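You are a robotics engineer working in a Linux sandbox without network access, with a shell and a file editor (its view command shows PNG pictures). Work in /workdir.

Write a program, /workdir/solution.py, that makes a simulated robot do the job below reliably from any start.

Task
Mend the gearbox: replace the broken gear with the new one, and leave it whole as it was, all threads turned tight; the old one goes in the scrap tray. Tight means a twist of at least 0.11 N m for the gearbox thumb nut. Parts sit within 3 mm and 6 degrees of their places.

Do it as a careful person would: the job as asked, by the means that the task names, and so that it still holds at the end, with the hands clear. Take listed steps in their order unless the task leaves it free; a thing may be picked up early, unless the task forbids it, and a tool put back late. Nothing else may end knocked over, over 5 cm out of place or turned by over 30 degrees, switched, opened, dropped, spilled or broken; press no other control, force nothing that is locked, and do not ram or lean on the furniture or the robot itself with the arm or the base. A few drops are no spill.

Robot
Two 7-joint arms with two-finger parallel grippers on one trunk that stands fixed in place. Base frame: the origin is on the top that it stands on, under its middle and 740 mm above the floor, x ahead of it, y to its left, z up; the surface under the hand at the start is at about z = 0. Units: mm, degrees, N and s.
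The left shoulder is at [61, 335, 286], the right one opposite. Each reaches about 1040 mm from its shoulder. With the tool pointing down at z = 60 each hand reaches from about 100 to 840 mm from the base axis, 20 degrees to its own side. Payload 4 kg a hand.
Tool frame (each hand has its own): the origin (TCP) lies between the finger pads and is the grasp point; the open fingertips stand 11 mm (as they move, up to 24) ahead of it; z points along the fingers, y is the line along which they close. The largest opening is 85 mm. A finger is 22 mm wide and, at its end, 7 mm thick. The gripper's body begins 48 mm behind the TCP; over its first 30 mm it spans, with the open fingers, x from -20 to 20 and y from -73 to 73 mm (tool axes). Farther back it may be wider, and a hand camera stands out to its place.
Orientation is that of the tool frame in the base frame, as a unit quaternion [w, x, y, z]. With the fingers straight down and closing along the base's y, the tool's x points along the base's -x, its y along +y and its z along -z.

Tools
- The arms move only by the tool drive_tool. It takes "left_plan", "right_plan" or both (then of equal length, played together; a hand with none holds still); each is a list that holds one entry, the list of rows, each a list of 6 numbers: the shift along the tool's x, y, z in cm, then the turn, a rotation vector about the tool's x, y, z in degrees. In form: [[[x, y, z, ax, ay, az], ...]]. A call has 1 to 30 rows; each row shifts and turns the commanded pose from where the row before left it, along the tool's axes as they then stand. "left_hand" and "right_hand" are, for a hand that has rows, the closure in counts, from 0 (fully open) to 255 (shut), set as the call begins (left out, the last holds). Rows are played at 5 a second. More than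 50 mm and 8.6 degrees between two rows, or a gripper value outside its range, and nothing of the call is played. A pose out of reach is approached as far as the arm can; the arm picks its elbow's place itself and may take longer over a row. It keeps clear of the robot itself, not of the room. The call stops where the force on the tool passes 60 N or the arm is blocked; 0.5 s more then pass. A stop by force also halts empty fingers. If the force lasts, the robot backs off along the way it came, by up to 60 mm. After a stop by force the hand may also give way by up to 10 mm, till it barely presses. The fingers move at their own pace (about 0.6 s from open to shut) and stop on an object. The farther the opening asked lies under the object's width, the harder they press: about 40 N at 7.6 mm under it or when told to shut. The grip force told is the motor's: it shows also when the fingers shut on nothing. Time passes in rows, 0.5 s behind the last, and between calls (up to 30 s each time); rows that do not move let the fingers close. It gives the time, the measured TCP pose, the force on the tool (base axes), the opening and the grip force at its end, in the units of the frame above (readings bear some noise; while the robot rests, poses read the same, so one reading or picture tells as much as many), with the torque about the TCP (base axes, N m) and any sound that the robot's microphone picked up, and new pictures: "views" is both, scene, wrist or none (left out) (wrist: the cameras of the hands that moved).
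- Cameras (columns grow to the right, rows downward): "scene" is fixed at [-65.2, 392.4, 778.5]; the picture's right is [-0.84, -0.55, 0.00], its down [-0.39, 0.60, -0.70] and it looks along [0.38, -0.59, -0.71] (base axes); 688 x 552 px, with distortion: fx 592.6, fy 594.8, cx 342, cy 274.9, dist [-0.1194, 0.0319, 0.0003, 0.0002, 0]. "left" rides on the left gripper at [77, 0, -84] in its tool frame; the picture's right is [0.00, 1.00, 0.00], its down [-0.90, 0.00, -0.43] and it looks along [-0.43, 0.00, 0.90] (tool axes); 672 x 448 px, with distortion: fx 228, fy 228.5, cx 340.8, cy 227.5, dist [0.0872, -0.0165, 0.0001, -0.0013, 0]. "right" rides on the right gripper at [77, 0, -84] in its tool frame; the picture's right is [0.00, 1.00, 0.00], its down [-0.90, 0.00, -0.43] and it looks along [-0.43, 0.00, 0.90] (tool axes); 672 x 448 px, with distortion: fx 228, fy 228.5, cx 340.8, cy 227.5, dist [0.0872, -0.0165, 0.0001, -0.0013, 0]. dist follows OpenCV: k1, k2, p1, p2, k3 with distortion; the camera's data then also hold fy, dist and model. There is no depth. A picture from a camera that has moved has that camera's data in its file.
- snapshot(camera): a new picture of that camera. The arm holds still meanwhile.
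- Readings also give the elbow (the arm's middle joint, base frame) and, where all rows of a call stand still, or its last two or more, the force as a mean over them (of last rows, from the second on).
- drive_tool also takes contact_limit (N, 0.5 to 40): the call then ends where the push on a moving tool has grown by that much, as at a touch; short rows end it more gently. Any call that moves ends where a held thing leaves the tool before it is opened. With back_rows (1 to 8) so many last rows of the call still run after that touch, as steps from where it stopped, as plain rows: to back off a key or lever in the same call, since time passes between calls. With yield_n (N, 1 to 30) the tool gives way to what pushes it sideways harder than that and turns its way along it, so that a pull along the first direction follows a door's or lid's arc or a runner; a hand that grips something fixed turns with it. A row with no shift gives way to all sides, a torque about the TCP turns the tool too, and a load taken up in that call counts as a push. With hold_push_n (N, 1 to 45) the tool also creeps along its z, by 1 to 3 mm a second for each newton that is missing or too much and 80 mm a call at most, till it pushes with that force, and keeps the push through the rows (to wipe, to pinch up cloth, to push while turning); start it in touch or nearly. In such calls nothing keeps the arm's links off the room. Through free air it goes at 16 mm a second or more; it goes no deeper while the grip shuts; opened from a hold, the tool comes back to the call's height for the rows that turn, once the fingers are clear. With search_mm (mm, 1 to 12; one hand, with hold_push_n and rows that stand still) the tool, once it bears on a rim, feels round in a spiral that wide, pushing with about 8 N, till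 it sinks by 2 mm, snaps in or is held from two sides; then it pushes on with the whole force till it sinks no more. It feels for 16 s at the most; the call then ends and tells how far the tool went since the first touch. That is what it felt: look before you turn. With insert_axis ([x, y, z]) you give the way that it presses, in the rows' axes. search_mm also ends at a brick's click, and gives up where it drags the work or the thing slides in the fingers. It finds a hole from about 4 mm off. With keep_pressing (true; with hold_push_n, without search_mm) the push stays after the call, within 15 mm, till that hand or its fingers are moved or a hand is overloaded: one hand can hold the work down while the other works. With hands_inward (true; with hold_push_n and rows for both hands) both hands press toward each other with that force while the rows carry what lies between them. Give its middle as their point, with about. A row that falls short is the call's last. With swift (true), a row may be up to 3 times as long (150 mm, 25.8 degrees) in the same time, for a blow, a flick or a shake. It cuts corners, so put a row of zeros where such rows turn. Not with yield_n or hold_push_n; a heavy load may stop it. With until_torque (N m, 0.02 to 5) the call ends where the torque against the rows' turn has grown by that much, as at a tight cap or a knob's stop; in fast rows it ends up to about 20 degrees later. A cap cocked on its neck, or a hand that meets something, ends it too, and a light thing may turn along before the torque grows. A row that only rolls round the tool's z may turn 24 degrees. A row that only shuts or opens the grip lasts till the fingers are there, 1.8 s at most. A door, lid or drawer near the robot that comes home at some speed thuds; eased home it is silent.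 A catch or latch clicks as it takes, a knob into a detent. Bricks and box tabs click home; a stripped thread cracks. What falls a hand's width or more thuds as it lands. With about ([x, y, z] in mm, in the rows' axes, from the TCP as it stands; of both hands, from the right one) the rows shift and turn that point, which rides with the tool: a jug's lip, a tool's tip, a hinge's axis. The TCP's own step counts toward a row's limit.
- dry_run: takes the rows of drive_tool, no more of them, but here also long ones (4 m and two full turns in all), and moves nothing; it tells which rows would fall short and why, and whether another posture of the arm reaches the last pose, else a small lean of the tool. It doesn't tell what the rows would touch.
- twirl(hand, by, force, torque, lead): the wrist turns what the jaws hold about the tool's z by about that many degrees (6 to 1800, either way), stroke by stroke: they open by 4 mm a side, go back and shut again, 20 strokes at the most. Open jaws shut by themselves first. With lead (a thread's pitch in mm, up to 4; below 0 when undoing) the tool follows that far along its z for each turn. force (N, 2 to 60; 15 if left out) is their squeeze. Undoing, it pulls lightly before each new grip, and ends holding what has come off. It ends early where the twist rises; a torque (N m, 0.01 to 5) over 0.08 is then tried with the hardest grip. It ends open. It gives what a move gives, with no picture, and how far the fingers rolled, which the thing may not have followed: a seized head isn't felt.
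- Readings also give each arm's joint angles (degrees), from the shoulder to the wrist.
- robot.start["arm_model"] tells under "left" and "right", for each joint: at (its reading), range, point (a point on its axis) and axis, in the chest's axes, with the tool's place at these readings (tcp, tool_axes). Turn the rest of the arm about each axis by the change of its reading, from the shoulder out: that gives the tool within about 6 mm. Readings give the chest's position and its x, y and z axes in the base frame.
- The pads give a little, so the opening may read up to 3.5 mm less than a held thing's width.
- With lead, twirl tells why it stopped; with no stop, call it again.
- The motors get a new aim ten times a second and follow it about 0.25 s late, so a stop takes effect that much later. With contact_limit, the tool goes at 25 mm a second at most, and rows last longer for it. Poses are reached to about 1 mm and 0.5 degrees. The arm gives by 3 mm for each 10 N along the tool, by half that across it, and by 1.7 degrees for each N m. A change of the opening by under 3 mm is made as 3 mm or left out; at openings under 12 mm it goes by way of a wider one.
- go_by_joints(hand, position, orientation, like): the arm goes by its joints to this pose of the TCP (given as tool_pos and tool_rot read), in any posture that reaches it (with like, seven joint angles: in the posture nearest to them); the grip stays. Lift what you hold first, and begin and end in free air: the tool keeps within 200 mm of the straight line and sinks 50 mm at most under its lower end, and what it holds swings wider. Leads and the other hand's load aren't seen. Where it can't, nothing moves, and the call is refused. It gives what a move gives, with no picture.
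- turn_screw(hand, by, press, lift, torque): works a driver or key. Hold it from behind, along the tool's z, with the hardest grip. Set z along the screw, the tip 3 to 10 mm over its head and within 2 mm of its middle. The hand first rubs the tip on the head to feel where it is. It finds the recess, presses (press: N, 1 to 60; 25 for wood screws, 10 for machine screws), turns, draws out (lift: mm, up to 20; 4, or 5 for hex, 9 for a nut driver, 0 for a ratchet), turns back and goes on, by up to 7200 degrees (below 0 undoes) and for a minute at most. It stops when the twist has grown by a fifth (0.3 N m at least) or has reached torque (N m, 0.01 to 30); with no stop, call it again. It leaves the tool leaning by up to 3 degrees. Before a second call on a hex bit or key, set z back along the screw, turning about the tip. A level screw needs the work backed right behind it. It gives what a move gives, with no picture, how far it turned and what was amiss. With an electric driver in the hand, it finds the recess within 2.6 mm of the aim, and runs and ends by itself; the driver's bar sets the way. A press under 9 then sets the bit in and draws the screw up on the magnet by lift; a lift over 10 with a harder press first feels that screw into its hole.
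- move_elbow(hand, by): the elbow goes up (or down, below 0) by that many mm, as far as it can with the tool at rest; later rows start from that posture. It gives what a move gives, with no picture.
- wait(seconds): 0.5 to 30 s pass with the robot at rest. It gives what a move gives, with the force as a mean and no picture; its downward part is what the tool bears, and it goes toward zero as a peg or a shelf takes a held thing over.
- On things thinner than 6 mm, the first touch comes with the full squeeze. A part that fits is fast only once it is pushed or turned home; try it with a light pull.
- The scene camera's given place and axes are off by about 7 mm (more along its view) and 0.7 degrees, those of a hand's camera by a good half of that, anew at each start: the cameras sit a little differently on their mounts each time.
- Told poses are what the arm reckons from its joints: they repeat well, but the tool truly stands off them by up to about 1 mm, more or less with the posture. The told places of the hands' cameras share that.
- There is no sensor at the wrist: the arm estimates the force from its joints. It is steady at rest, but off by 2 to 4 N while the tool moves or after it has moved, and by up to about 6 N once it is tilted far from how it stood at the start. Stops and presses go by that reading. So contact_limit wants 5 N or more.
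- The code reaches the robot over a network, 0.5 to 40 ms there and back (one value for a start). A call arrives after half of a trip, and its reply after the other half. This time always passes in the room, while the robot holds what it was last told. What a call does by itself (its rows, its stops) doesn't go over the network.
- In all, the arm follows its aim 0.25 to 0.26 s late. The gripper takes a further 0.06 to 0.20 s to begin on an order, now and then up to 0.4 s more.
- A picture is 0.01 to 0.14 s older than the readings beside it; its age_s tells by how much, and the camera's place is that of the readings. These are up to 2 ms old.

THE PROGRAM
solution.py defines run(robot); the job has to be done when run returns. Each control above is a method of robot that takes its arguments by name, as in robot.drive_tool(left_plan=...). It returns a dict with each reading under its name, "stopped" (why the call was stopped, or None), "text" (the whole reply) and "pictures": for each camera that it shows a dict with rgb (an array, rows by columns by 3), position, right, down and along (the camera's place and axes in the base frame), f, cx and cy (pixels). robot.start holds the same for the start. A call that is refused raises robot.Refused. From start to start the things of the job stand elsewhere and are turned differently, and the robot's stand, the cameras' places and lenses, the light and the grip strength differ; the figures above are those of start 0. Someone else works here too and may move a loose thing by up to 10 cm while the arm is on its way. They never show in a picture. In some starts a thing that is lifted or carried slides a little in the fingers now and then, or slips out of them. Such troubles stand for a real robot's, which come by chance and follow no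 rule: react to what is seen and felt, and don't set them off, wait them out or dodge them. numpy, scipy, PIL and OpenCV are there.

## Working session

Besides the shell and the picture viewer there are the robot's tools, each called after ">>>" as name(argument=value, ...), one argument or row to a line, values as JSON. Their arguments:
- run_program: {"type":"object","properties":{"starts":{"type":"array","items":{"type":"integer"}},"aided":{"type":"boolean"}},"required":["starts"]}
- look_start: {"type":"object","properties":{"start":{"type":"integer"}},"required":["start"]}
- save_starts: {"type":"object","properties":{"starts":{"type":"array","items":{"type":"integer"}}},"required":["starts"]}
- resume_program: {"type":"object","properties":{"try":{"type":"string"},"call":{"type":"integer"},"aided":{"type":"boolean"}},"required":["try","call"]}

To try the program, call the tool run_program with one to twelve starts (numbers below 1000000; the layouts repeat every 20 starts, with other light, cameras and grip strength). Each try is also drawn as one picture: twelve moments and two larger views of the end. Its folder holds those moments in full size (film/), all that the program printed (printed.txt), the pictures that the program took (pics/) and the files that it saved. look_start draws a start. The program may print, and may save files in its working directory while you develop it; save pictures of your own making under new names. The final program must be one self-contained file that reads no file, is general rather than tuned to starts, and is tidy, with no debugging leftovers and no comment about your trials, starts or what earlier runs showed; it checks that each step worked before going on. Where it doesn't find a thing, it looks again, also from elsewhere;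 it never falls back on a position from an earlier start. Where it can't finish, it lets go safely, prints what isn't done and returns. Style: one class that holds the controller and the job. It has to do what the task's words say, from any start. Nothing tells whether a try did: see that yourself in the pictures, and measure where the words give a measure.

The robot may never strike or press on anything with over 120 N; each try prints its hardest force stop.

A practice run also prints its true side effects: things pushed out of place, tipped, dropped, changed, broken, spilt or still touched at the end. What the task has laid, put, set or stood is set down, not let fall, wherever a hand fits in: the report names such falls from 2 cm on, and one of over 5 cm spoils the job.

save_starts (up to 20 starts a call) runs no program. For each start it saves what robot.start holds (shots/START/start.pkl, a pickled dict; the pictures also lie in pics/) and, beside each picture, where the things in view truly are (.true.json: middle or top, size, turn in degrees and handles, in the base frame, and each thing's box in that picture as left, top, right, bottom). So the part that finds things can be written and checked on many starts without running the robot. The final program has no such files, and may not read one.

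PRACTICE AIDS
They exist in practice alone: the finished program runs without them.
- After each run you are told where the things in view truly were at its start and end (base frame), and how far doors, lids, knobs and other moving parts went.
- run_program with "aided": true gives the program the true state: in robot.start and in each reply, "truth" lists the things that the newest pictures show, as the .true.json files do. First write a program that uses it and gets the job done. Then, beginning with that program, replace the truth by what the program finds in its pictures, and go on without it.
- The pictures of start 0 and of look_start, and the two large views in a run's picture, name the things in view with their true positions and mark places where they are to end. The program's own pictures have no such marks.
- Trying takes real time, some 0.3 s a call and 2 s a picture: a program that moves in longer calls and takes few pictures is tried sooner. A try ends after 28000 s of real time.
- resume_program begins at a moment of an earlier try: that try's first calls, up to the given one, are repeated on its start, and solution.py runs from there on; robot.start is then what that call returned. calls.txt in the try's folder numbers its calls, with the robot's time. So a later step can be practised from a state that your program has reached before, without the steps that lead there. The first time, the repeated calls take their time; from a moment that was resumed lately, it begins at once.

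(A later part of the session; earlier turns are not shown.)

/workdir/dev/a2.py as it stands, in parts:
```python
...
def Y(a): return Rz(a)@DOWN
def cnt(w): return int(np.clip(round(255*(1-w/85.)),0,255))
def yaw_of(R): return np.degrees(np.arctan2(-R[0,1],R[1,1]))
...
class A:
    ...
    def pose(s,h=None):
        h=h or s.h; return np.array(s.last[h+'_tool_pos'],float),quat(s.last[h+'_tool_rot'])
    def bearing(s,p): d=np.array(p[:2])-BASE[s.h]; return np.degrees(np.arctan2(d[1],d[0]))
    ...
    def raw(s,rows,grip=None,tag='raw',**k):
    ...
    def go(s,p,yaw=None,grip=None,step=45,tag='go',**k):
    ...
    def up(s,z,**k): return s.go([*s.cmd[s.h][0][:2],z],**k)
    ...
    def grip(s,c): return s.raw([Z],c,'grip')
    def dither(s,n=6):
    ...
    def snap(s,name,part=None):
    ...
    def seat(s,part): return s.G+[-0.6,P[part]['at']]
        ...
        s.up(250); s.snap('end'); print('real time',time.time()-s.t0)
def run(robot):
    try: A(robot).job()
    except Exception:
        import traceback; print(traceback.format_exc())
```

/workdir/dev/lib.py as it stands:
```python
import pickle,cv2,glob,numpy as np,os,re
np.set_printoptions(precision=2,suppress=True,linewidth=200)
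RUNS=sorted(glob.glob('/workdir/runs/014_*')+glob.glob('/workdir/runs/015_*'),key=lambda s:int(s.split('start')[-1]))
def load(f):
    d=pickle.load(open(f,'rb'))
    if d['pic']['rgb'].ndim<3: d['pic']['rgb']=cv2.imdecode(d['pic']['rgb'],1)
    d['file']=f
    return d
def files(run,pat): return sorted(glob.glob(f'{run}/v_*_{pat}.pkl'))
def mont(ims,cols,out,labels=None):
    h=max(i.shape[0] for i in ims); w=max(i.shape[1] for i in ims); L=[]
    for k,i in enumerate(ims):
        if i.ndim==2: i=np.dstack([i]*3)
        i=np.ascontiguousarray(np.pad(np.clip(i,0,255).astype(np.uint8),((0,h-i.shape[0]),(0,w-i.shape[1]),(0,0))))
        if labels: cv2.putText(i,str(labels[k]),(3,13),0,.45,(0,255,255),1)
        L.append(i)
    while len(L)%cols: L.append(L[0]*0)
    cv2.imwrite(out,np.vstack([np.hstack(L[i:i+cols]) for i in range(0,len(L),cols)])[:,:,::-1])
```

View /workdir/dev/a.png

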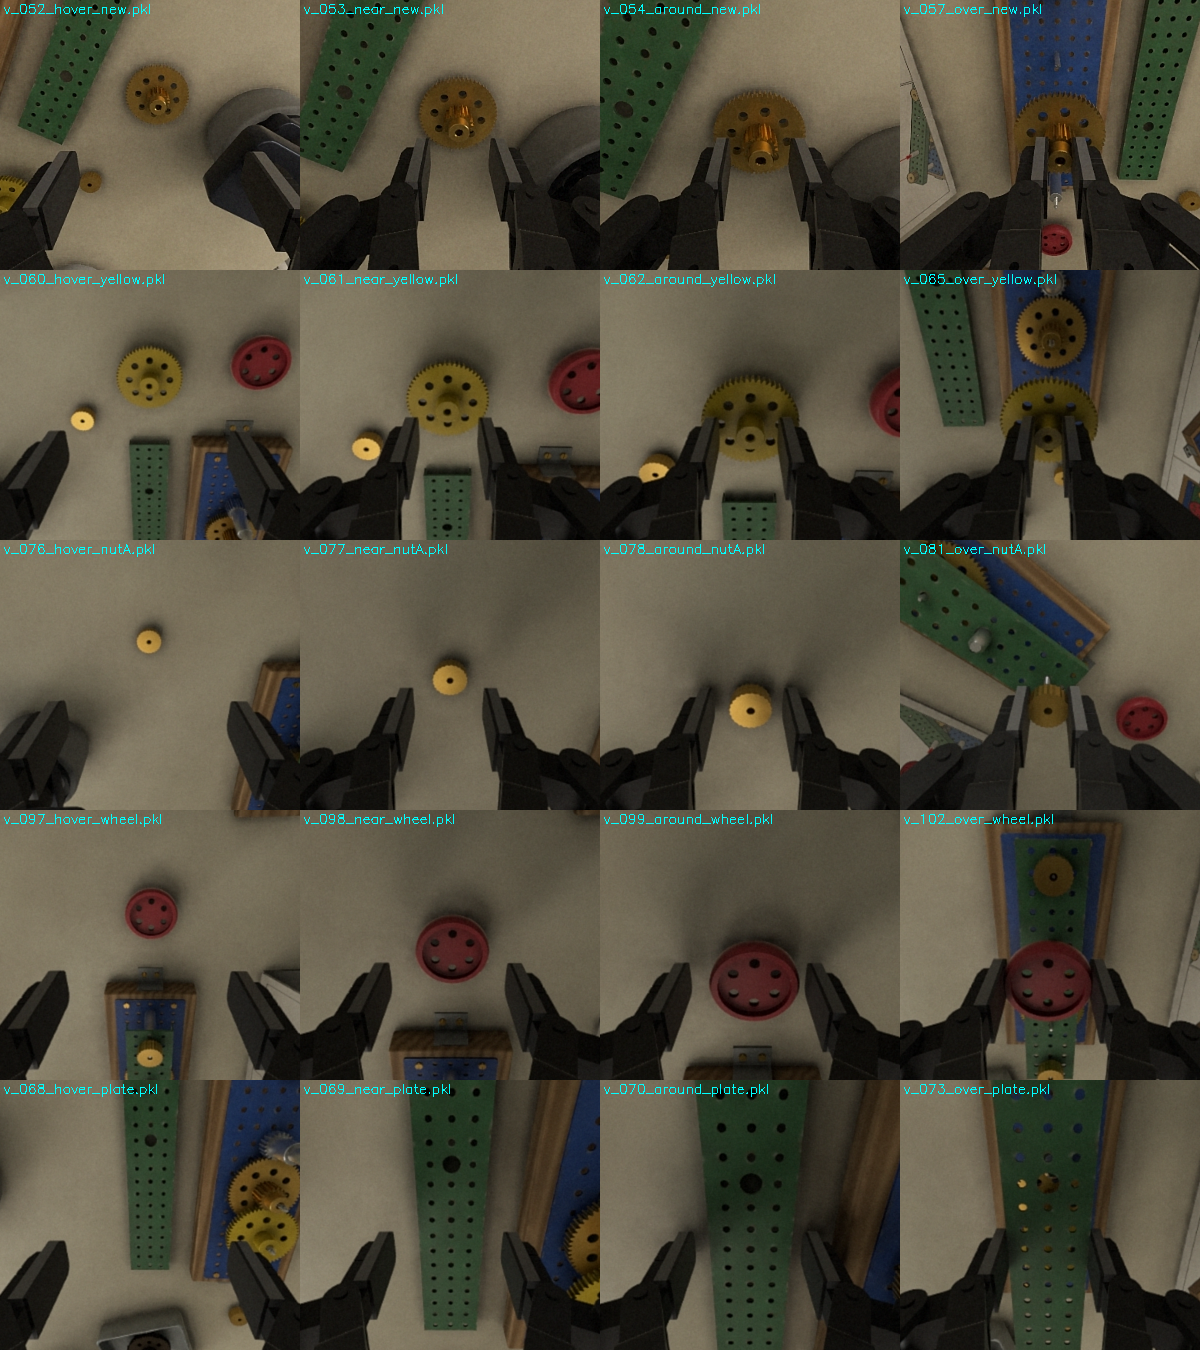

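```bash
cd /workdir; sed -n 60,95p runs/015_start9/printed.txt | cut -c1-260; tail -12 runs/015_start9/calls.txt | cut -c1-200; sed -n 248,262p runs/015_start7/printed.txt | cut -c1-260; grep -nE '!!!' runs/014_*/printed.txt | head
```

```text
 126.5 back     r [337.5  89.6  88.7] yaw 115.6 e [ 0.1  0.7 -0.5] [ 0.3 -0.  -0.4] F [-0.7, -0.9, -0.8] Tz 0.12 w 32.4 0.0 j [ 66 -77] 
 131.9 undo     r [338.2  88.6  89.3] yaw 32.3 e [ 0.8 -0.3 -4.7] [-0.  -0.   0.3] F [2.4, 3.1, -9.3] Tz -0.02 w 22.4 35.9 j [-66 112] 
 136.7 back     r [337.9  88.5  89.2] yaw 115.7 e [ 0.5 -0.4 -0.8] [ 0.1 -0.1 -0.3] F [2.2, -1.6, -1.1] Tz 0.03 w 32.4 0.0 j [ 64 -78] 
 141.9 undo     r [338.2  88.5  89.8] yaw 32.0 e [ 0.8 -0.4 -5. ] [0.  0.3 0. ] F [1.8, 1.8, -9.7] Tz -0.04 w 22.4 35.1 j [-58 116] 
 146.8 back     r [337.9  89.1  90.1] yaw 116.0 e [ 0.5  0.2 -0.7] [ 0.3 -0.2 -0. ] F [1.8, -1.0, -1.1] Tz 0.03 w 32.4 0.0 j [ 69 -75] 
 151.9 undo     r [338.1  88.5  91. ] yaw 32.0 e [ 0.7 -0.4 -4.6] [-0.2  0.2  0. ] F [-0.8, 1.0, -9.9] Tz -0.03 w 22.4 36.5 j [-66 112] 
 156.7 back     r [337.2  89.   91. ] yaw 115.8 e [-0.2  0.1 -0.6] [-0.1  0.1 -0.2] F [0.9, -0.3, 1.6] Tz -0.02 w 32.4 0.0 j [ 64 -78] 
 162.9 undo     r [337.2  89.3  95. ] yaw 31.9 e [-0.2  0.4 -1.4] [ 0.  -0.1 -0.1] F [1.5, -2.1, 0.0] Tz -0.03 w 22.4 36.1 j [-58 116] 
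    TRUTH 19 grasped nutA [338.0, 90.0, 75.0] -43.0 tilt 0 in tool [-1.   0.2 20. ]
 164.1 go       r [337.1  89.  102.3] yaw 31.9 e [-0.3  0.1 -0.7] [ 0.1 -0.1 -0.1] F [0.5, -1.7, -0.3] Tz -0.09 w 22.4 36.1 j [-59 117] 
 165.0 go       r [336.7  88.9 109.9] yaw 31.9 e [-0.7 -0.  -1.1] [ 0.1  0.  -0.1] F [0.0, -1.5, -0.6] Tz 0.04 w 22.4 35.7 j [-59 117] 
    TRUTH 20 held nutA [337.0, 89.0, 90.0] -43.0 tilt 0 in tool [-0.3 -0.1 19.9]
 168.2 go       r [350.1 177.  109.5] yaw -72.8 e [ -1.9 -15.   -1.5] [-0.1  0.1 17.2] F [0.7, -1.9, 1.9] Tz 0.14 w 0.0 26.6 j [-33  29] stopped in row 14 (right hand): the held thing left the tool; the commanded pose is now the measured one
!!! LOST nutA
    TRUTH 21 lost nutA [319.0, 154.0, 6.0] 17.0 tilt 180 in tool [-12.6 -36.4 103.6]
 169.6 grip     r [350.3 176.6 109.6] yaw -72.6 e [ 0.2 -0.4  0.1] [0.  0.  0.2] F [-0.3, -0.5, 0.3] Tz 0.04 w 85.2 0.1 j [-33  29] 
 171.5 go       r [350.6 177.7 199.7] yaw -72.6 e [ 0.5  0.7 -0.3] [-0.1  0.1  0.2] F [0.4, -2.9, 1.0] Tz -0.02 w 85.2 0.1 j [-34  32] 
    TRUTH 22 lost2 nutA unseen
Traceback (most recent call last):
  File "solution.py", line 246, in run
    try: A(robot).job()
         ~~~~~~~~~~~~^^
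  File "solution.py", line 233, in job
    else: s.setdown(part,s.park[part],yaw=-90 if part=='plate' else None)
          ~~~~~~~~~^^^^^^^^^^^^^^^^^^^^^^^^^^^^^^^^^^^^^^^^^^^^^^^^^^^^^^
  File "solution.py", line 131, in setdown
    s.lost(s.go([*p,d['hold']+85],yaw),part); s.snap('over',part)
    ~~~~~~^^^^^^^^^^^^^^^^^^^^^^^^^^^^^^^^^^
  File "solution.py", line 128, in lost
    t=s.see(part,s.pose()[0]); s.pos[part]=np.array(t['centre'][:2]); raise Lost()
                                                    ~^^^^^^^^^^
TypeError: 'NoneType' object is not subscriptable

69 151.9 s drive_tool
70 156.7 s drive_tool
71 162.9 s drive_tool
72 162.9 s snapshot
73 164.1 s drive_tool
74 165.0 s drive_tool
75 165.0 s snapshot
76 168.2 s drive_tool
77 168.2 s snapshot
78 169.6 s drive_tool
79 171.5 s drive_tool
80 171.5 s snapshot
    TRUTH 78 around nutA [355.0, 189.0, 6.0] -164.0 tilt 0 in tool [-0.3  1.4 19.7]
 386.2 grip     r [354.6 188.5  25.6] yaw -90.2 e [ 0.2 -0.5 -0.4] [ 0.1 -0.1 -0.2] F [0.0, -1.0, 0.1] Tz -0.03 w 22.3 46.0 j [-38   5] 
    TRUTH 79 grasped nutA [354.0, 189.0, 6.0] -165.0 tilt 1 in tool [ 0.5 -0.6 19.6]
 387.9 go       r [354.3 189.1 111.4] yaw -90.2 e [-0.1  0.1  0.4] [ 0.1 -0.1 -0.2] F [-1.4, -1.4, -0.8] Tz 0.0 w 22.3 45.4 j [-41   7] 
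    TRUTH 80 held nutA [354.0, 190.0, 92.0] -165.0 tilt 1 in tool [ 0.9 -0.3 19.4]
 390.6 go       r [342.6 120.3 111.1] yaw -6.0 e [ 5.2 31.4  0.1] [  0.3  -0.2 -38.5] F [-1.7, 1.3, 0.9] Tz -0.08 w 0.0 35.8 j [-60  80] stopped in row 12 (right hand): the held thing left the tool; the commanded pose is now the measured one
    TEXT heard: thud
!!! LOST nutA
    TRUTH 81 lost nutA [343.0, 131.0, 8.0] -95.0 tilt 0 in tool [  1.1  10.3 103.1]
 392.0 grip     r [342.8 120.4 111.1] yaw -6.0 e [0.2 0.1 0. ] [-0.1  0.  -0. ] F [-2.0, 0.6, 0.3] Tz -0.06 w 84.7 0.2 j [-60  80] 
 393.1 go       r [342.3 120.6 201. ] yaw -6.0 e [-0.3  0.3  1. ] [ 0.1  0.  -0. ] F [-1.8, -0.9, 0.4] Tz 0.03 w 84.7 0.1 j [-63  84] 
    TRUTH 82 lost2 nutA [343.0, 131.0, 8.0] -95.0 tilt 0 in tool [  0.4  10.  193. ]
 393.9 go       r [342.4 120.4 200.3] yaw -6.0 e [-0.2  0.1  0.3] [-0.   0.1 -0. ] F [-1.8, -1.0, 0.5] Tz 0.03 w 84.7 0.0 j [-63  84] 
 396.6 go       r [343.1 131.3 124.5] yaw -90.2 e [ 0.1  0.3 -0.5] [ 0.1  0.  -0.2] F [-0.9, -2.3, -0.2] Tz 0.14 w 84.7 0.1 j [-41   7] 
    TRUTH 83 hover nutA [343.0, 131.0, 8.0] -95.0 tilt 0 in tool [ -0.6  -0.1 116.5]
runs/014_start1/printed.txt:103:!!! LOST nutB
runs/014_start1/printed.txt:120:!!! LOST plate
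runs/014_start1/printed.txt:133:!!! LOST yellow
runs/014_start1/printed.txt:151:!!! LOST broken
runs/014_start1/printed.txt:173:!!! STUCK new
runs/014_start17/printed.txt:241:!!! STUCK plate
runs/014_start2/printed.txt:191:!!! SLID new [ -0.9  -0.1 -38.1] 5.099999999999994 0
runs/014_start2/printed.txt:255:!!! SLID nutA [ -1.9  -0.3 -19.6] -0.4000000000000057 0
runs/014_start2/printed.txt:296:!!! LOST nutB
runs/014_start2/printed.txt:306:!!! MOVED2 nutB [ 31. -23.]
```

```bash
cd /workdir; cp dev/a2.py dev/a2_keep.py; python - <<'EOF'
s=open('dev/a2.py').read()
s=s[:s.index('def run(robot):')]+'''
def run(robot):
    s=A(robot); s.h='right'; s.G=np.array([338.,0]); s.pos['nutA']=np.array([319.,154])
    s.cmd['right']=(s.pose()[0],Y(yaw_of(s.pose()[1])))
    s.go([319,154,125],-90); t=s.snap('hover','nutA'); q=np.array(t['centre'][:2])-[.6,0]
    s.go([*q,56],-90,grip=cnt(40)); s.snap('near','nutA'); s.up(26,step=15); s.dither(); s.snap('around','nutA'); s.grip(255); s.snap('grasped','nutA'); s.up(111,step=20)
    p=s.seat('nutA'); yaw=s.bearing(p)-24
    s.go([*p,111],yaw); s.dither(); s.snap('over','nutA'); s.up(82,step=3,contact_limit=7); s.snap('touch','nutA')
    for i in range(3):
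        r=s.raw([Z]*3+[[0,0,.1 if i==0 else 0,0,0,0]]+[[0,0,.01*(j<8),0,0,23] for j in range(12)],cnt(17),'screw')
        s.raw([[0,0,-.4,0,0,0],Z],tag='pull'); s.snap('in','nutA'); s.raw([[0,0,.4,0,0,0]],tag='unpull')
        s.raw([Z]*3+[[0,0,0,0,0,-23]]*12,cnt(32),'back')
    s.up(125); s.snap('seated','nutA')
'''
open('solution.py','w').write(s)
EOF
```

```text
(no output)
```

>>> resume_program(
  try="015_start9",
  call=80,
  aided=true,
)

```text
start 9: the program crashed; ended at 173 s after 2 calls; force stops 0; side effects: none; picture: runs/016_start9/film.png
truly, at the start (base frame, mm): steel pinion middle [338.0, 38.0, 49.0], turned -90.0 degrees; new gear middle [296.0, 256.0, 18.0], turned -8.0 degrees; yellow gear middle [338.0, -38.0, 40.0], turned -90.0 degrees; green top plate middle [338.0, 0.0, 55.0], turned -90.0 degrees; gearbox thumb nut middle [338.0, 89.0, 66.0], turned -90.0 degrees; gearbox thumb nut middle [338.0, -89.0, 66.0], turned -90.0 degrees; red handwheel middle [338.0, 38.0, 74.0], turned -90.0 degrees; broken gear middle [338.0, 0.0, 40.0], turned -90.0 degrees; leaflet middle [530.0, 9.0, 133.0], turned -86.0 degrees; brass pole middle [428.0, 299.0, 47.0], turned -90.0 degrees; brass pole middle [428.0, 337.0, 47.0], turned -90.0 degrees; brass pole middle [428.0, 375.0, 47.0], turned -90.0 degrees; white horse middle [358.0, 344.0, 22.0], turned -97.0 degrees; pole block middle [428.0, 375.0, 7.0], turned -90.0 degrees; brass pole middle [428.0, 413.0, 47.0], turned -90.0 degrees; white horse middle [303.0, 340.0, 22.0], turned -87.0 degrees
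truly, at the end (base frame, mm): 
 172.7 go       r [319.2 153.4 125.2] yaw -90.1 e [ 0.2 -0.6  0.2] [-0.1 -0.1 -0.1] F [1.8, -1.4, 0.5] Tz 0.05 w 85.2 0.0 j [-29  11] 
    TRUTH 1 hover nutA unseen
Traceback (most recent call last):
  File "solution.py", line 249, in run
    s.go([319,154,125],-90); t=s.snap('hover','nutA'); q=np.array(t['centre'][:2])-[.6,0]
                                                                  ~^^^^^^^^^^
TypeError: 'NoneType' object is not subscriptable
```

```bash
cd /workdir/dev; python -c "
from lib import *
fs=['/workdir/runs/015_start9/v_021_lost_nutA.pkl','/workdir/runs/015_start9/v_022_lost2_nutA.pkl','/workdir/runs/016_start9/v_001_hover_nutA.pkl','/workdir/runs/015_start7/v_081_lost_nutA.pkl']
mont([load(f)['pic']['rgb'] for f in fs],2,'a.png',[os.path.basename(f) for f in fs])
for f in fs: print([(t['name'],t['centre'],t['tilt']) for t in load(f)['truth'] if 'nut' in t['name']])
" && echo ok; grep -i nut ../runs/015_start9/*.txt | tail -3 | cut -c1-300; ls ../runs/016_start9 ../runs/016_start9/film
```

```text
[('gearbox thumb nut', [319.0, 154.0, 6.0], 180), ('gearbox thumb nut', [338.0, -89.0, 66.0], 0)]
[]
[]
[('gearbox thumb nut', [343.0, 131.0, 8.0], 0), ('gearbox thumb nut', [139.0, 44.0, 6.0], 0)]
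ok
../runs/015_start9/printed.txt:!!! LOST nutA
../runs/015_start9/printed.txt:    TRUTH 21 lost nutA [319.0, 154.0, 6.0] 17.0 tilt 180 in tool [-12.6 -36.4 103.6]
../runs/015_start9/printed.txt:    TRUTH 22 lost2 nutA unseen
../runs/016_start9:
calls.txt
film
film.png
pics
printed.txt
solution.py
v_001_hover_nutA.pkl

../runs/016_start9/film:
00_0s.png
01_15s.png
02_27s.png
03_38s.png
04_54s.png
05_65s.png
06_84s.png
07_101s.png
08_116s.png
09_137s.png
10_157s.png
11_173s.png
```

View /workdir/dev/a.png

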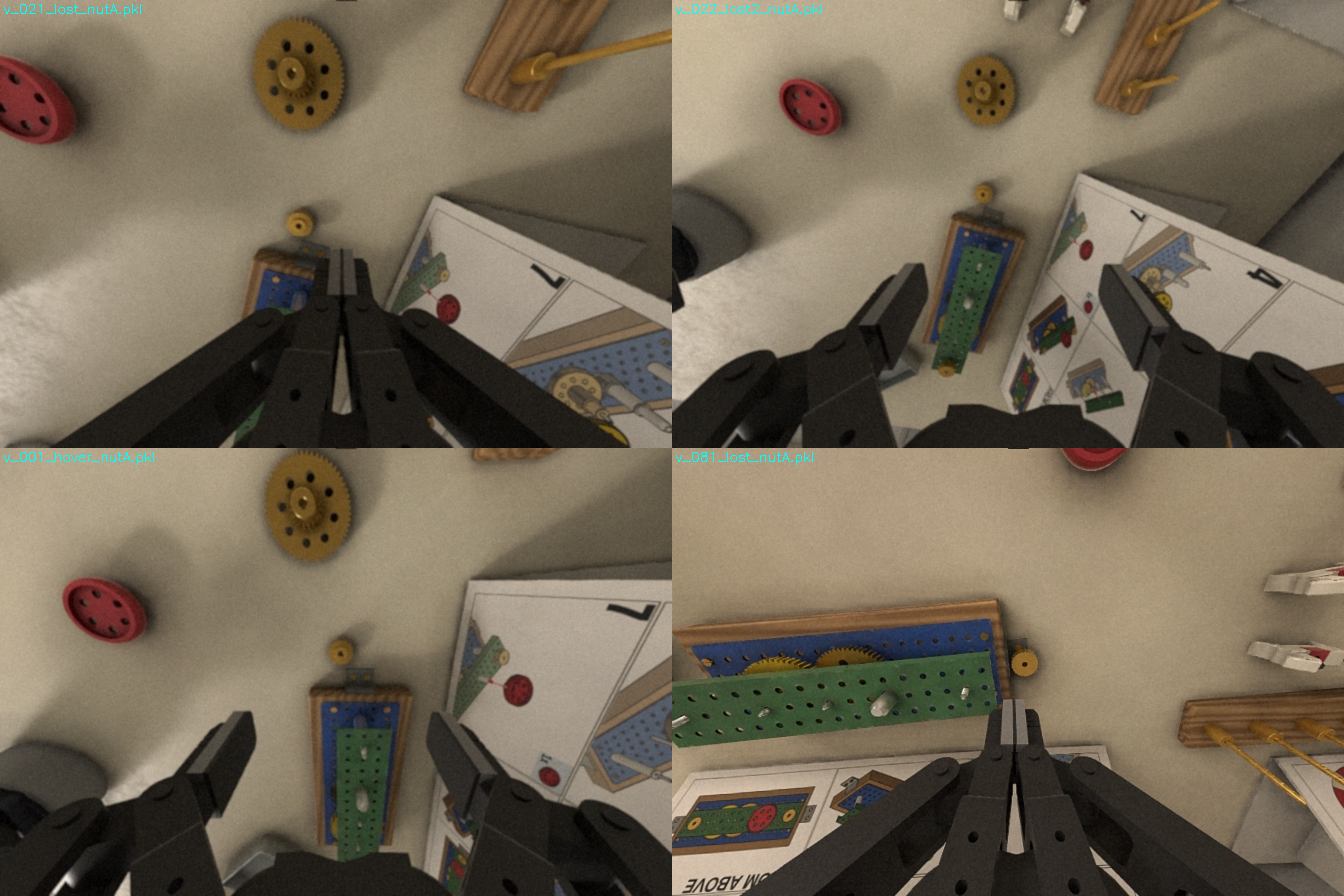

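```bash
cd /workdir; sed -i "s/t=s.snap('hover','nutA'); q=np.array(t\['centre'\]\[:2\])-\[.6,0\]$/s.snap('hover','nutA'); q=np.array([318.4,154])/; s/s.up(26,step=15); s.dither(); s.snap('around','nutA')/s.up(25,step=15); s.dither(); s.snap('around','nutA')/" solution.py; tail -12 solution.py | cut -c1-200
```

```text
def run(robot):
    s=A(robot); s.h='right'; s.G=np.array([338.,0]); s.pos['nutA']=np.array([319.,154])
    s.cmd['right']=(s.pose()[0],Y(yaw_of(s.pose()[1])))
    s.go([319,154,125],-90); s.snap('hover','nutA'); q=np.array([318.4,154])
    s.go([*q,56],-90,grip=cnt(40)); s.snap('near','nutA'); s.up(25,step=15); s.dither(); s.snap('around','nutA'); s.grip(255); s.snap('grasped','nutA'); s.up(111,step=20)
    p=s.seat('nutA'); yaw=s.bearing(p)-24
    s.go([*p,111],yaw); s.dither(); s.snap('over','nutA'); s.up(82,step=3,contact_limit=7); s.snap('touch','nutA')
    for i in range(3):
        r=s.raw([Z]*3+[[0,0,.1 if i==0 else 0,0,0,0]]+[[0,0,.01*(j<8),0,0,23] for j in range(12)],cnt(17),'screw')
        s.raw([[0,0,-.4,0,0,0],Z],tag='pull'); s.snap('in','nutA'); s.raw([[0,0,.4,0,0,0]],tag='unpull')
        s.raw([Z]*3+[[0,0,0,0,0,-23]]*12,cnt(32),'back')
    s.up(125); s.snap('seated','nutA')
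```

>>> resume_program(
  try="015_start9",
  call=80,
  aided=true,
)

```text
start 9: the program ran to its end; ended at 226 s after 32 calls; force stops 0; side effects: none; picture: runs/017_start9/film.png
truly, at the start (base frame, mm): steel pinion middle [338.0, 38.0, 49.0], turned -90.0 degrees; new gear middle [296.0, 256.0, 18.0], turned -8.0 degrees; yellow gear middle [338.0, -38.0, 40.0], turned -90.0 degrees; green top plate middle [338.0, 0.0, 55.0], turned -90.0 degrees; gearbox thumb nut middle [338.0, 89.0, 66.0], turned -90.0 degrees; gearbox thumb nut middle [338.0, -89.0, 66.0], turned -90.0 degrees; red handwheel middle [338.0, 38.0, 74.0], turned -90.0 degrees; broken gear middle [338.0, 0.0, 40.0], turned -90.0 degrees; leaflet middle [530.0, 9.0, 133.0], turned -86.0 degrees; brass pole middle [428.0, 299.0, 47.0], turned -90.0 degrees; brass pole middle [428.0, 337.0, 47.0], turned -90.0 degrees; brass pole middle [428.0, 375.0, 47.0], turned -90.0 degrees; white horse middle [358.0, 344.0, 22.0], turned -97.0 degrees; pole block middle [428.0, 375.0, 7.0], turned -90.0 degrees; brass pole middle [428.0, 413.0, 47.0], turned -90.0 degrees; white horse middle [303.0, 340.0, 22.0], turned -87.0 degrees
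truly, at the end (base frame, mm): steel pinion middle [338.0, 38.0, 49.0], turned -90.0 degrees; new gear middle [296.0, 256.0, 18.0], turned -8.0 degrees; yellow gear middle [338.0, -38.0, 40.0], turned -90.0 degrees; green top plate middle [338.0, 0.0, 55.0], turned -90.0 degrees; gearbox thumb nut middle [338.0, 89.0, 66.0], turned 35.0 degrees; gearbox thumb nut middle [338.0, -89.0, 66.0], turned -90.0 degrees; red handwheel middle [140.0, 187.0, 11.0], turned -90.0 degrees; broken gear middle [338.0, 0.0, 40.0], turned -90.0 degrees; leaflet middle [530.0, 9.0, 133.0], turned -86.0 degrees; brass pole middle [428.0, 299.0, 47.0], turned -90.0 degrees; white horse middle [303.0, 340.0, 22.0], turned -87.0 degrees; white horse middle [358.0, 344.0, 22.0], turned -97.0 degrees; brass pole middle [428.0, 337.0, 47.0], turned -90.0 degrees; white horse middle [245.0, 365.0, 22.0], turned -95.0 degrees; brass pole middle [428.0, 375.0, 47.0], turned -90.0 degrees; scrap tray middle [224.0, -186.0, 12.0], turned -41.0 degrees
.0 tilt 180 in tool [-0.8 -0.1 19.4]
 187.8 go       r [337.2  88.5  85.3] yaw 32.4 e [-0.2 -0.4  3.3] [-0.1  0.1 -0.1] F [0.6, -1.7, 0.5] Tz 0.03 w 22.4 35.7 j [-57 117] stopped in row 10 (right hand): the force on the tool changed by as much as was asked; the commanded pose now lies on the row's line, as far along as the tool got
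    TRUTH 6 touch nutA [338.0, 89.0, 66.0] 140.0 tilt 180 in tool [-1.   0.  19.3]
 192.9 screw    r [338.   88.5  84.1] yaw 116.4 e [ 0.6 -0.4  0.6] [ 0.1 -0.1 -0.1] F [1.0, -2.6, 3.2] Tz 0.11 w 22.4 22.7 j [ 63 -78] 
 193.8 pull     r [337.6  88.4  87. ] yaw 116.7 e [ 0.2 -0.5 -0.5] [-0.1 -0.2  0.2] F [0.8, -1.4, 0.8] Tz -0.04 w 22.4 22.6 j [ 64 -78] 
    TRUTH 7 in nutA [338.0, 89.0, 69.0] -134.0 tilt 180 in tool [-0.4 -0.6 18. ]
 194.6 unpull   r [337.7  88.6  84.2] yaw 116.7 e [ 0.3 -0.3  0.7] [-0.1 -0.1  0.2] F [0.2, -1.1, 2.0] Tz 0.03 w 22.4 22.1 j [ 63 -77] 
 200.3 back     r [336.2  88.6  83.3] yaw 32.5 e [-1.2 -0.3 -0.2] [ 0.  -0.1  0. ] F [0.9, -1.9, 0.9] Tz 0.05 w 32.4 0.1 j [-62 114] 
 205.7 screw    r [338.  88.  84.] yaw 115.7 e [ 0.6 -0.9  1.3] [ 0.1 -0.1 -0.8] F [4.3, -3.4, 1.8] Tz -0.01 w 22.4 23.4 j [ 60 -80] 
 206.7 pull     r [337.7  87.7  86.5] yaw 116.0 e [ 0.3 -1.2 -0.2] [-0.  -0.3 -0.5] F [3.7, -2.3, -1.4] Tz 0.03 w 22.4 23.8 j [ 60 -80] 
    TRUTH 8 in nutA [338.0, 89.0, 69.0] -51.0 tilt 180 in tool [-1.1 -0.8 17.5]
 207.4 unpull   r [338.   88.   84.2] yaw 116.0 e [ 0.6 -0.9  1.5] [ 0.1 -0.1 -0.5] F [2.5, -2.7, 2.8] Tz -0.04 w 22.4 23.7 j [ 60 -80] 
 212.5 back     r [336.9  88.5  83.3] yaw 32.9 e [-0.5 -0.4  0.6] [0.1 0.  0.4] F [0.5, -1.5, 0.8] Tz 0.0 w 32.4 0.2 j [-62 114] 
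 217.9 screw    r [338.1  88.2  84.1] yaw 115.7 e [ 0.7 -0.7  2.2] [-0.1 -0.1 -0.8] F [1.9, -4.5, 3.3] Tz 0.01 w 22.4 23.2 j [ 60 -80] 
 218.8 pull     r [337.8  88.3  85.6] yaw 116.2 e [ 0.4 -0.6 -0.3] [-0.1 -0.1 -0.3] F [2.2, -2.7, -2.7] Tz 0.0 w 22.4 23.2 j [ 60 -80] 
    TRUTH 9 in nutA [338.0, 89.0, 68.0] 34.0 tilt 180 in tool [-0.6 -0.5 17.6]
 219.6 unpull   r [337.9  88.3  84.1] yaw 116.2 e [ 0.5 -0.6  2.2] [-0.1 -0.1 -0.3] F [2.3, -4.8, 2.7] Tz 0.05 w 22.4 23.6 j [ 60 -80] 
 225.1 back     r [336.6  88.4  83.1] yaw 32.8 e [-0.8 -0.5  1.2] [-0.   0.   0.3] F [-0.3, -1.4, 2.9] Tz 0.02 w 32.4 0.1 j [-62 114] 
 225.8 go       r [336.9  88.  125.6] yaw 32.4 e [-0.5 -0.9  0.6] [ 0.1 -0.1 -0.1] F [1.8, -1.9, 1.4] Tz -0.03 w 32.4 0.0 j [-64 116] 
    TRUTH 10 seated nutA [338.0, 89.0, 66.0] 35.0 tilt 180 in tool [-1.3  0.2 59.6]
```

```bash
cd /workdir/dev; python -c "
from lib import *
r='/workdir/runs/017_start9'
fs=files(r,'near_nutA')+files(r,'around_nutA')+files(r,'over_nutA')+files(r,'seated_nutA')
r='/workdir/runs/015_start4'
fs+=files(r,'near_nutA')+files(r,'around_nutA')+files(r,'over_nutA')[1:]+files(r,'seated_nutA')[:1]
def crop(f):
    d=load(f); n=os.path.basename(f)
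    y={'near':250,'arou':275,'over':275,'seat':252}[n[6:10]]
    return cv2.resize(d['pic']['rgb'][y-40:y+40,300:380],None,fx=4,fy=4,interpolation=cv2.INTER_CUBIC)*1.3
mont([crop(f) for f in fs],4,'a.png',[os.path.basename(f) for f in fs])
" && echo ok
```

```text
ok
```

View /workdir/dev/a.png

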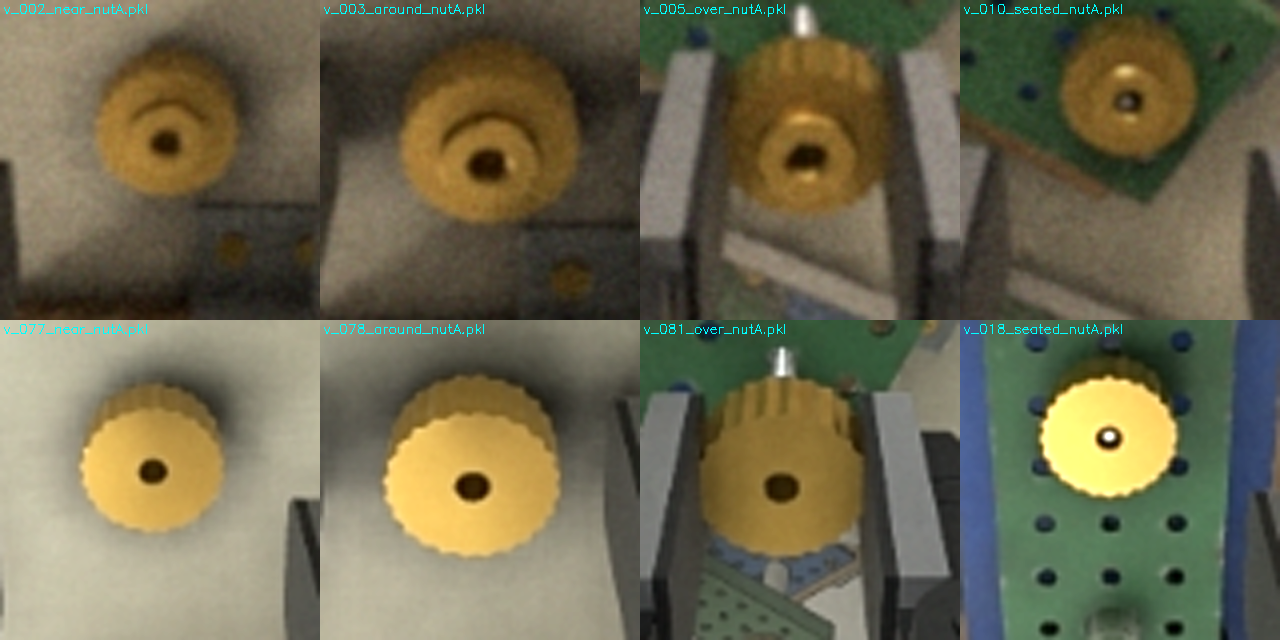

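```bash
mkdir -p /workdir/dev && cd /workdir/dev; cat > vis0.py <<'EOF'
from lib import *
from types import SimpleNamespace as NS
from scipy.spatial.transform import Rotation as Rot
from scipy.optimize import least_squares
def rotv(v): return Rot.from_rotvec(v,degrees=True).as_matrix()
def rot_z(a): return rotv([0,0,a])
def make_view(pic,fix=np.zeros(6)):
    K=np.array([[pic['f'],0,pic['cx']],[0,pic['fy'],pic['cy']],[0,0,1]])
    rgb=pic['rgb'].astype(np.float32); h,w=rgb.shape[:2]
    mx,my=cv2.initUndistortRectifyMap(K,np.array(pic['dist'],float),None,K,(w,h),cv2.CV_32FC1)
    rgb=cv2.remap(rgb,mx,my,cv2.INTER_CUBIC,borderMode=cv2.BORDER_REPLICATE).clip(0,255)
    return NS(K=K,rgb=rgb,told=(np.array(pic['position'],float),np.array([pic['right'],pic['down'],pic['along']],float).T),fix=fix,valid=(mx>1)&(mx<w-2)&(my>1)&(my<h-2))
def camera(v):
    p,R=v.told; return p+R@v.fix[:3],R@rotv(v.fix[3:])
def project(v,pts):
    p,R=camera(v); q=(pts-p)@(R@v.K.T); return q[...,:2]/np.maximum(q[...,2:],1)
def sample(img,uv):
    sh=uv.shape[:-1]; f=uv.reshape(-1,2).astype(np.float32); n=len(f); f=np.pad(f,((0,-n%1024),(0,0))).reshape(-1,1024,2)
    o=cv2.remap(img,f,None,cv2.INTER_LINEAR); return o.reshape(-1,*img.shape[2:])[:n].reshape(*sh,*img.shape[2:])
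def ortho(v,c,z,half,res,img=None,R=np.eye(3)):
    xs=np.arange(-half[0],half[0],res); ys=np.arange(-half[1],half[1],res)
    X,Y=np.meshgrid(xs,ys,indexing='ij'); P=np.dstack([X,Y,0*X])@R.T+[c[0],c[1],z]
    return sample(v.rgb if img is None else img,project(v,P))
def T(d,name,near=None):
    c=[t for t in d['truth'] if t['name']==name]
    if not c: return None
    return min(c,key=lambda t:np.linalg.norm(np.array(t['centre'][:2])-near[:2])) if near is not None else c[0]
EOF
python -c "
from vis0 import *
r='/workdir/runs/015_start4'
ims=[]
for f in files(r,'cal_')[4:]:
    d=load(f); v=make_view(d['pic']); c=T(d,'green top plate')['centre']
    ims.append(ortho(v,c,60,(32,120),.2)*1.2)
d=load(files(r,'hover_plate')[0]); t=T(d,'green top plate'); print(t); ims.append(ortho(make_view(d['pic']),t['centre'],t['foot_top_z'][1],(32,120),.2))
mont(ims,1,'a.png')
"
```

```text
{'name': 'green top plate', 'centre': [184.0, 116.0, 5.0], 'size': [216.0, 44.0, 10.0], 'yaw': -90.0, 'tilt': 0, 'foot_top_z': [0.0, 10.0]}
```

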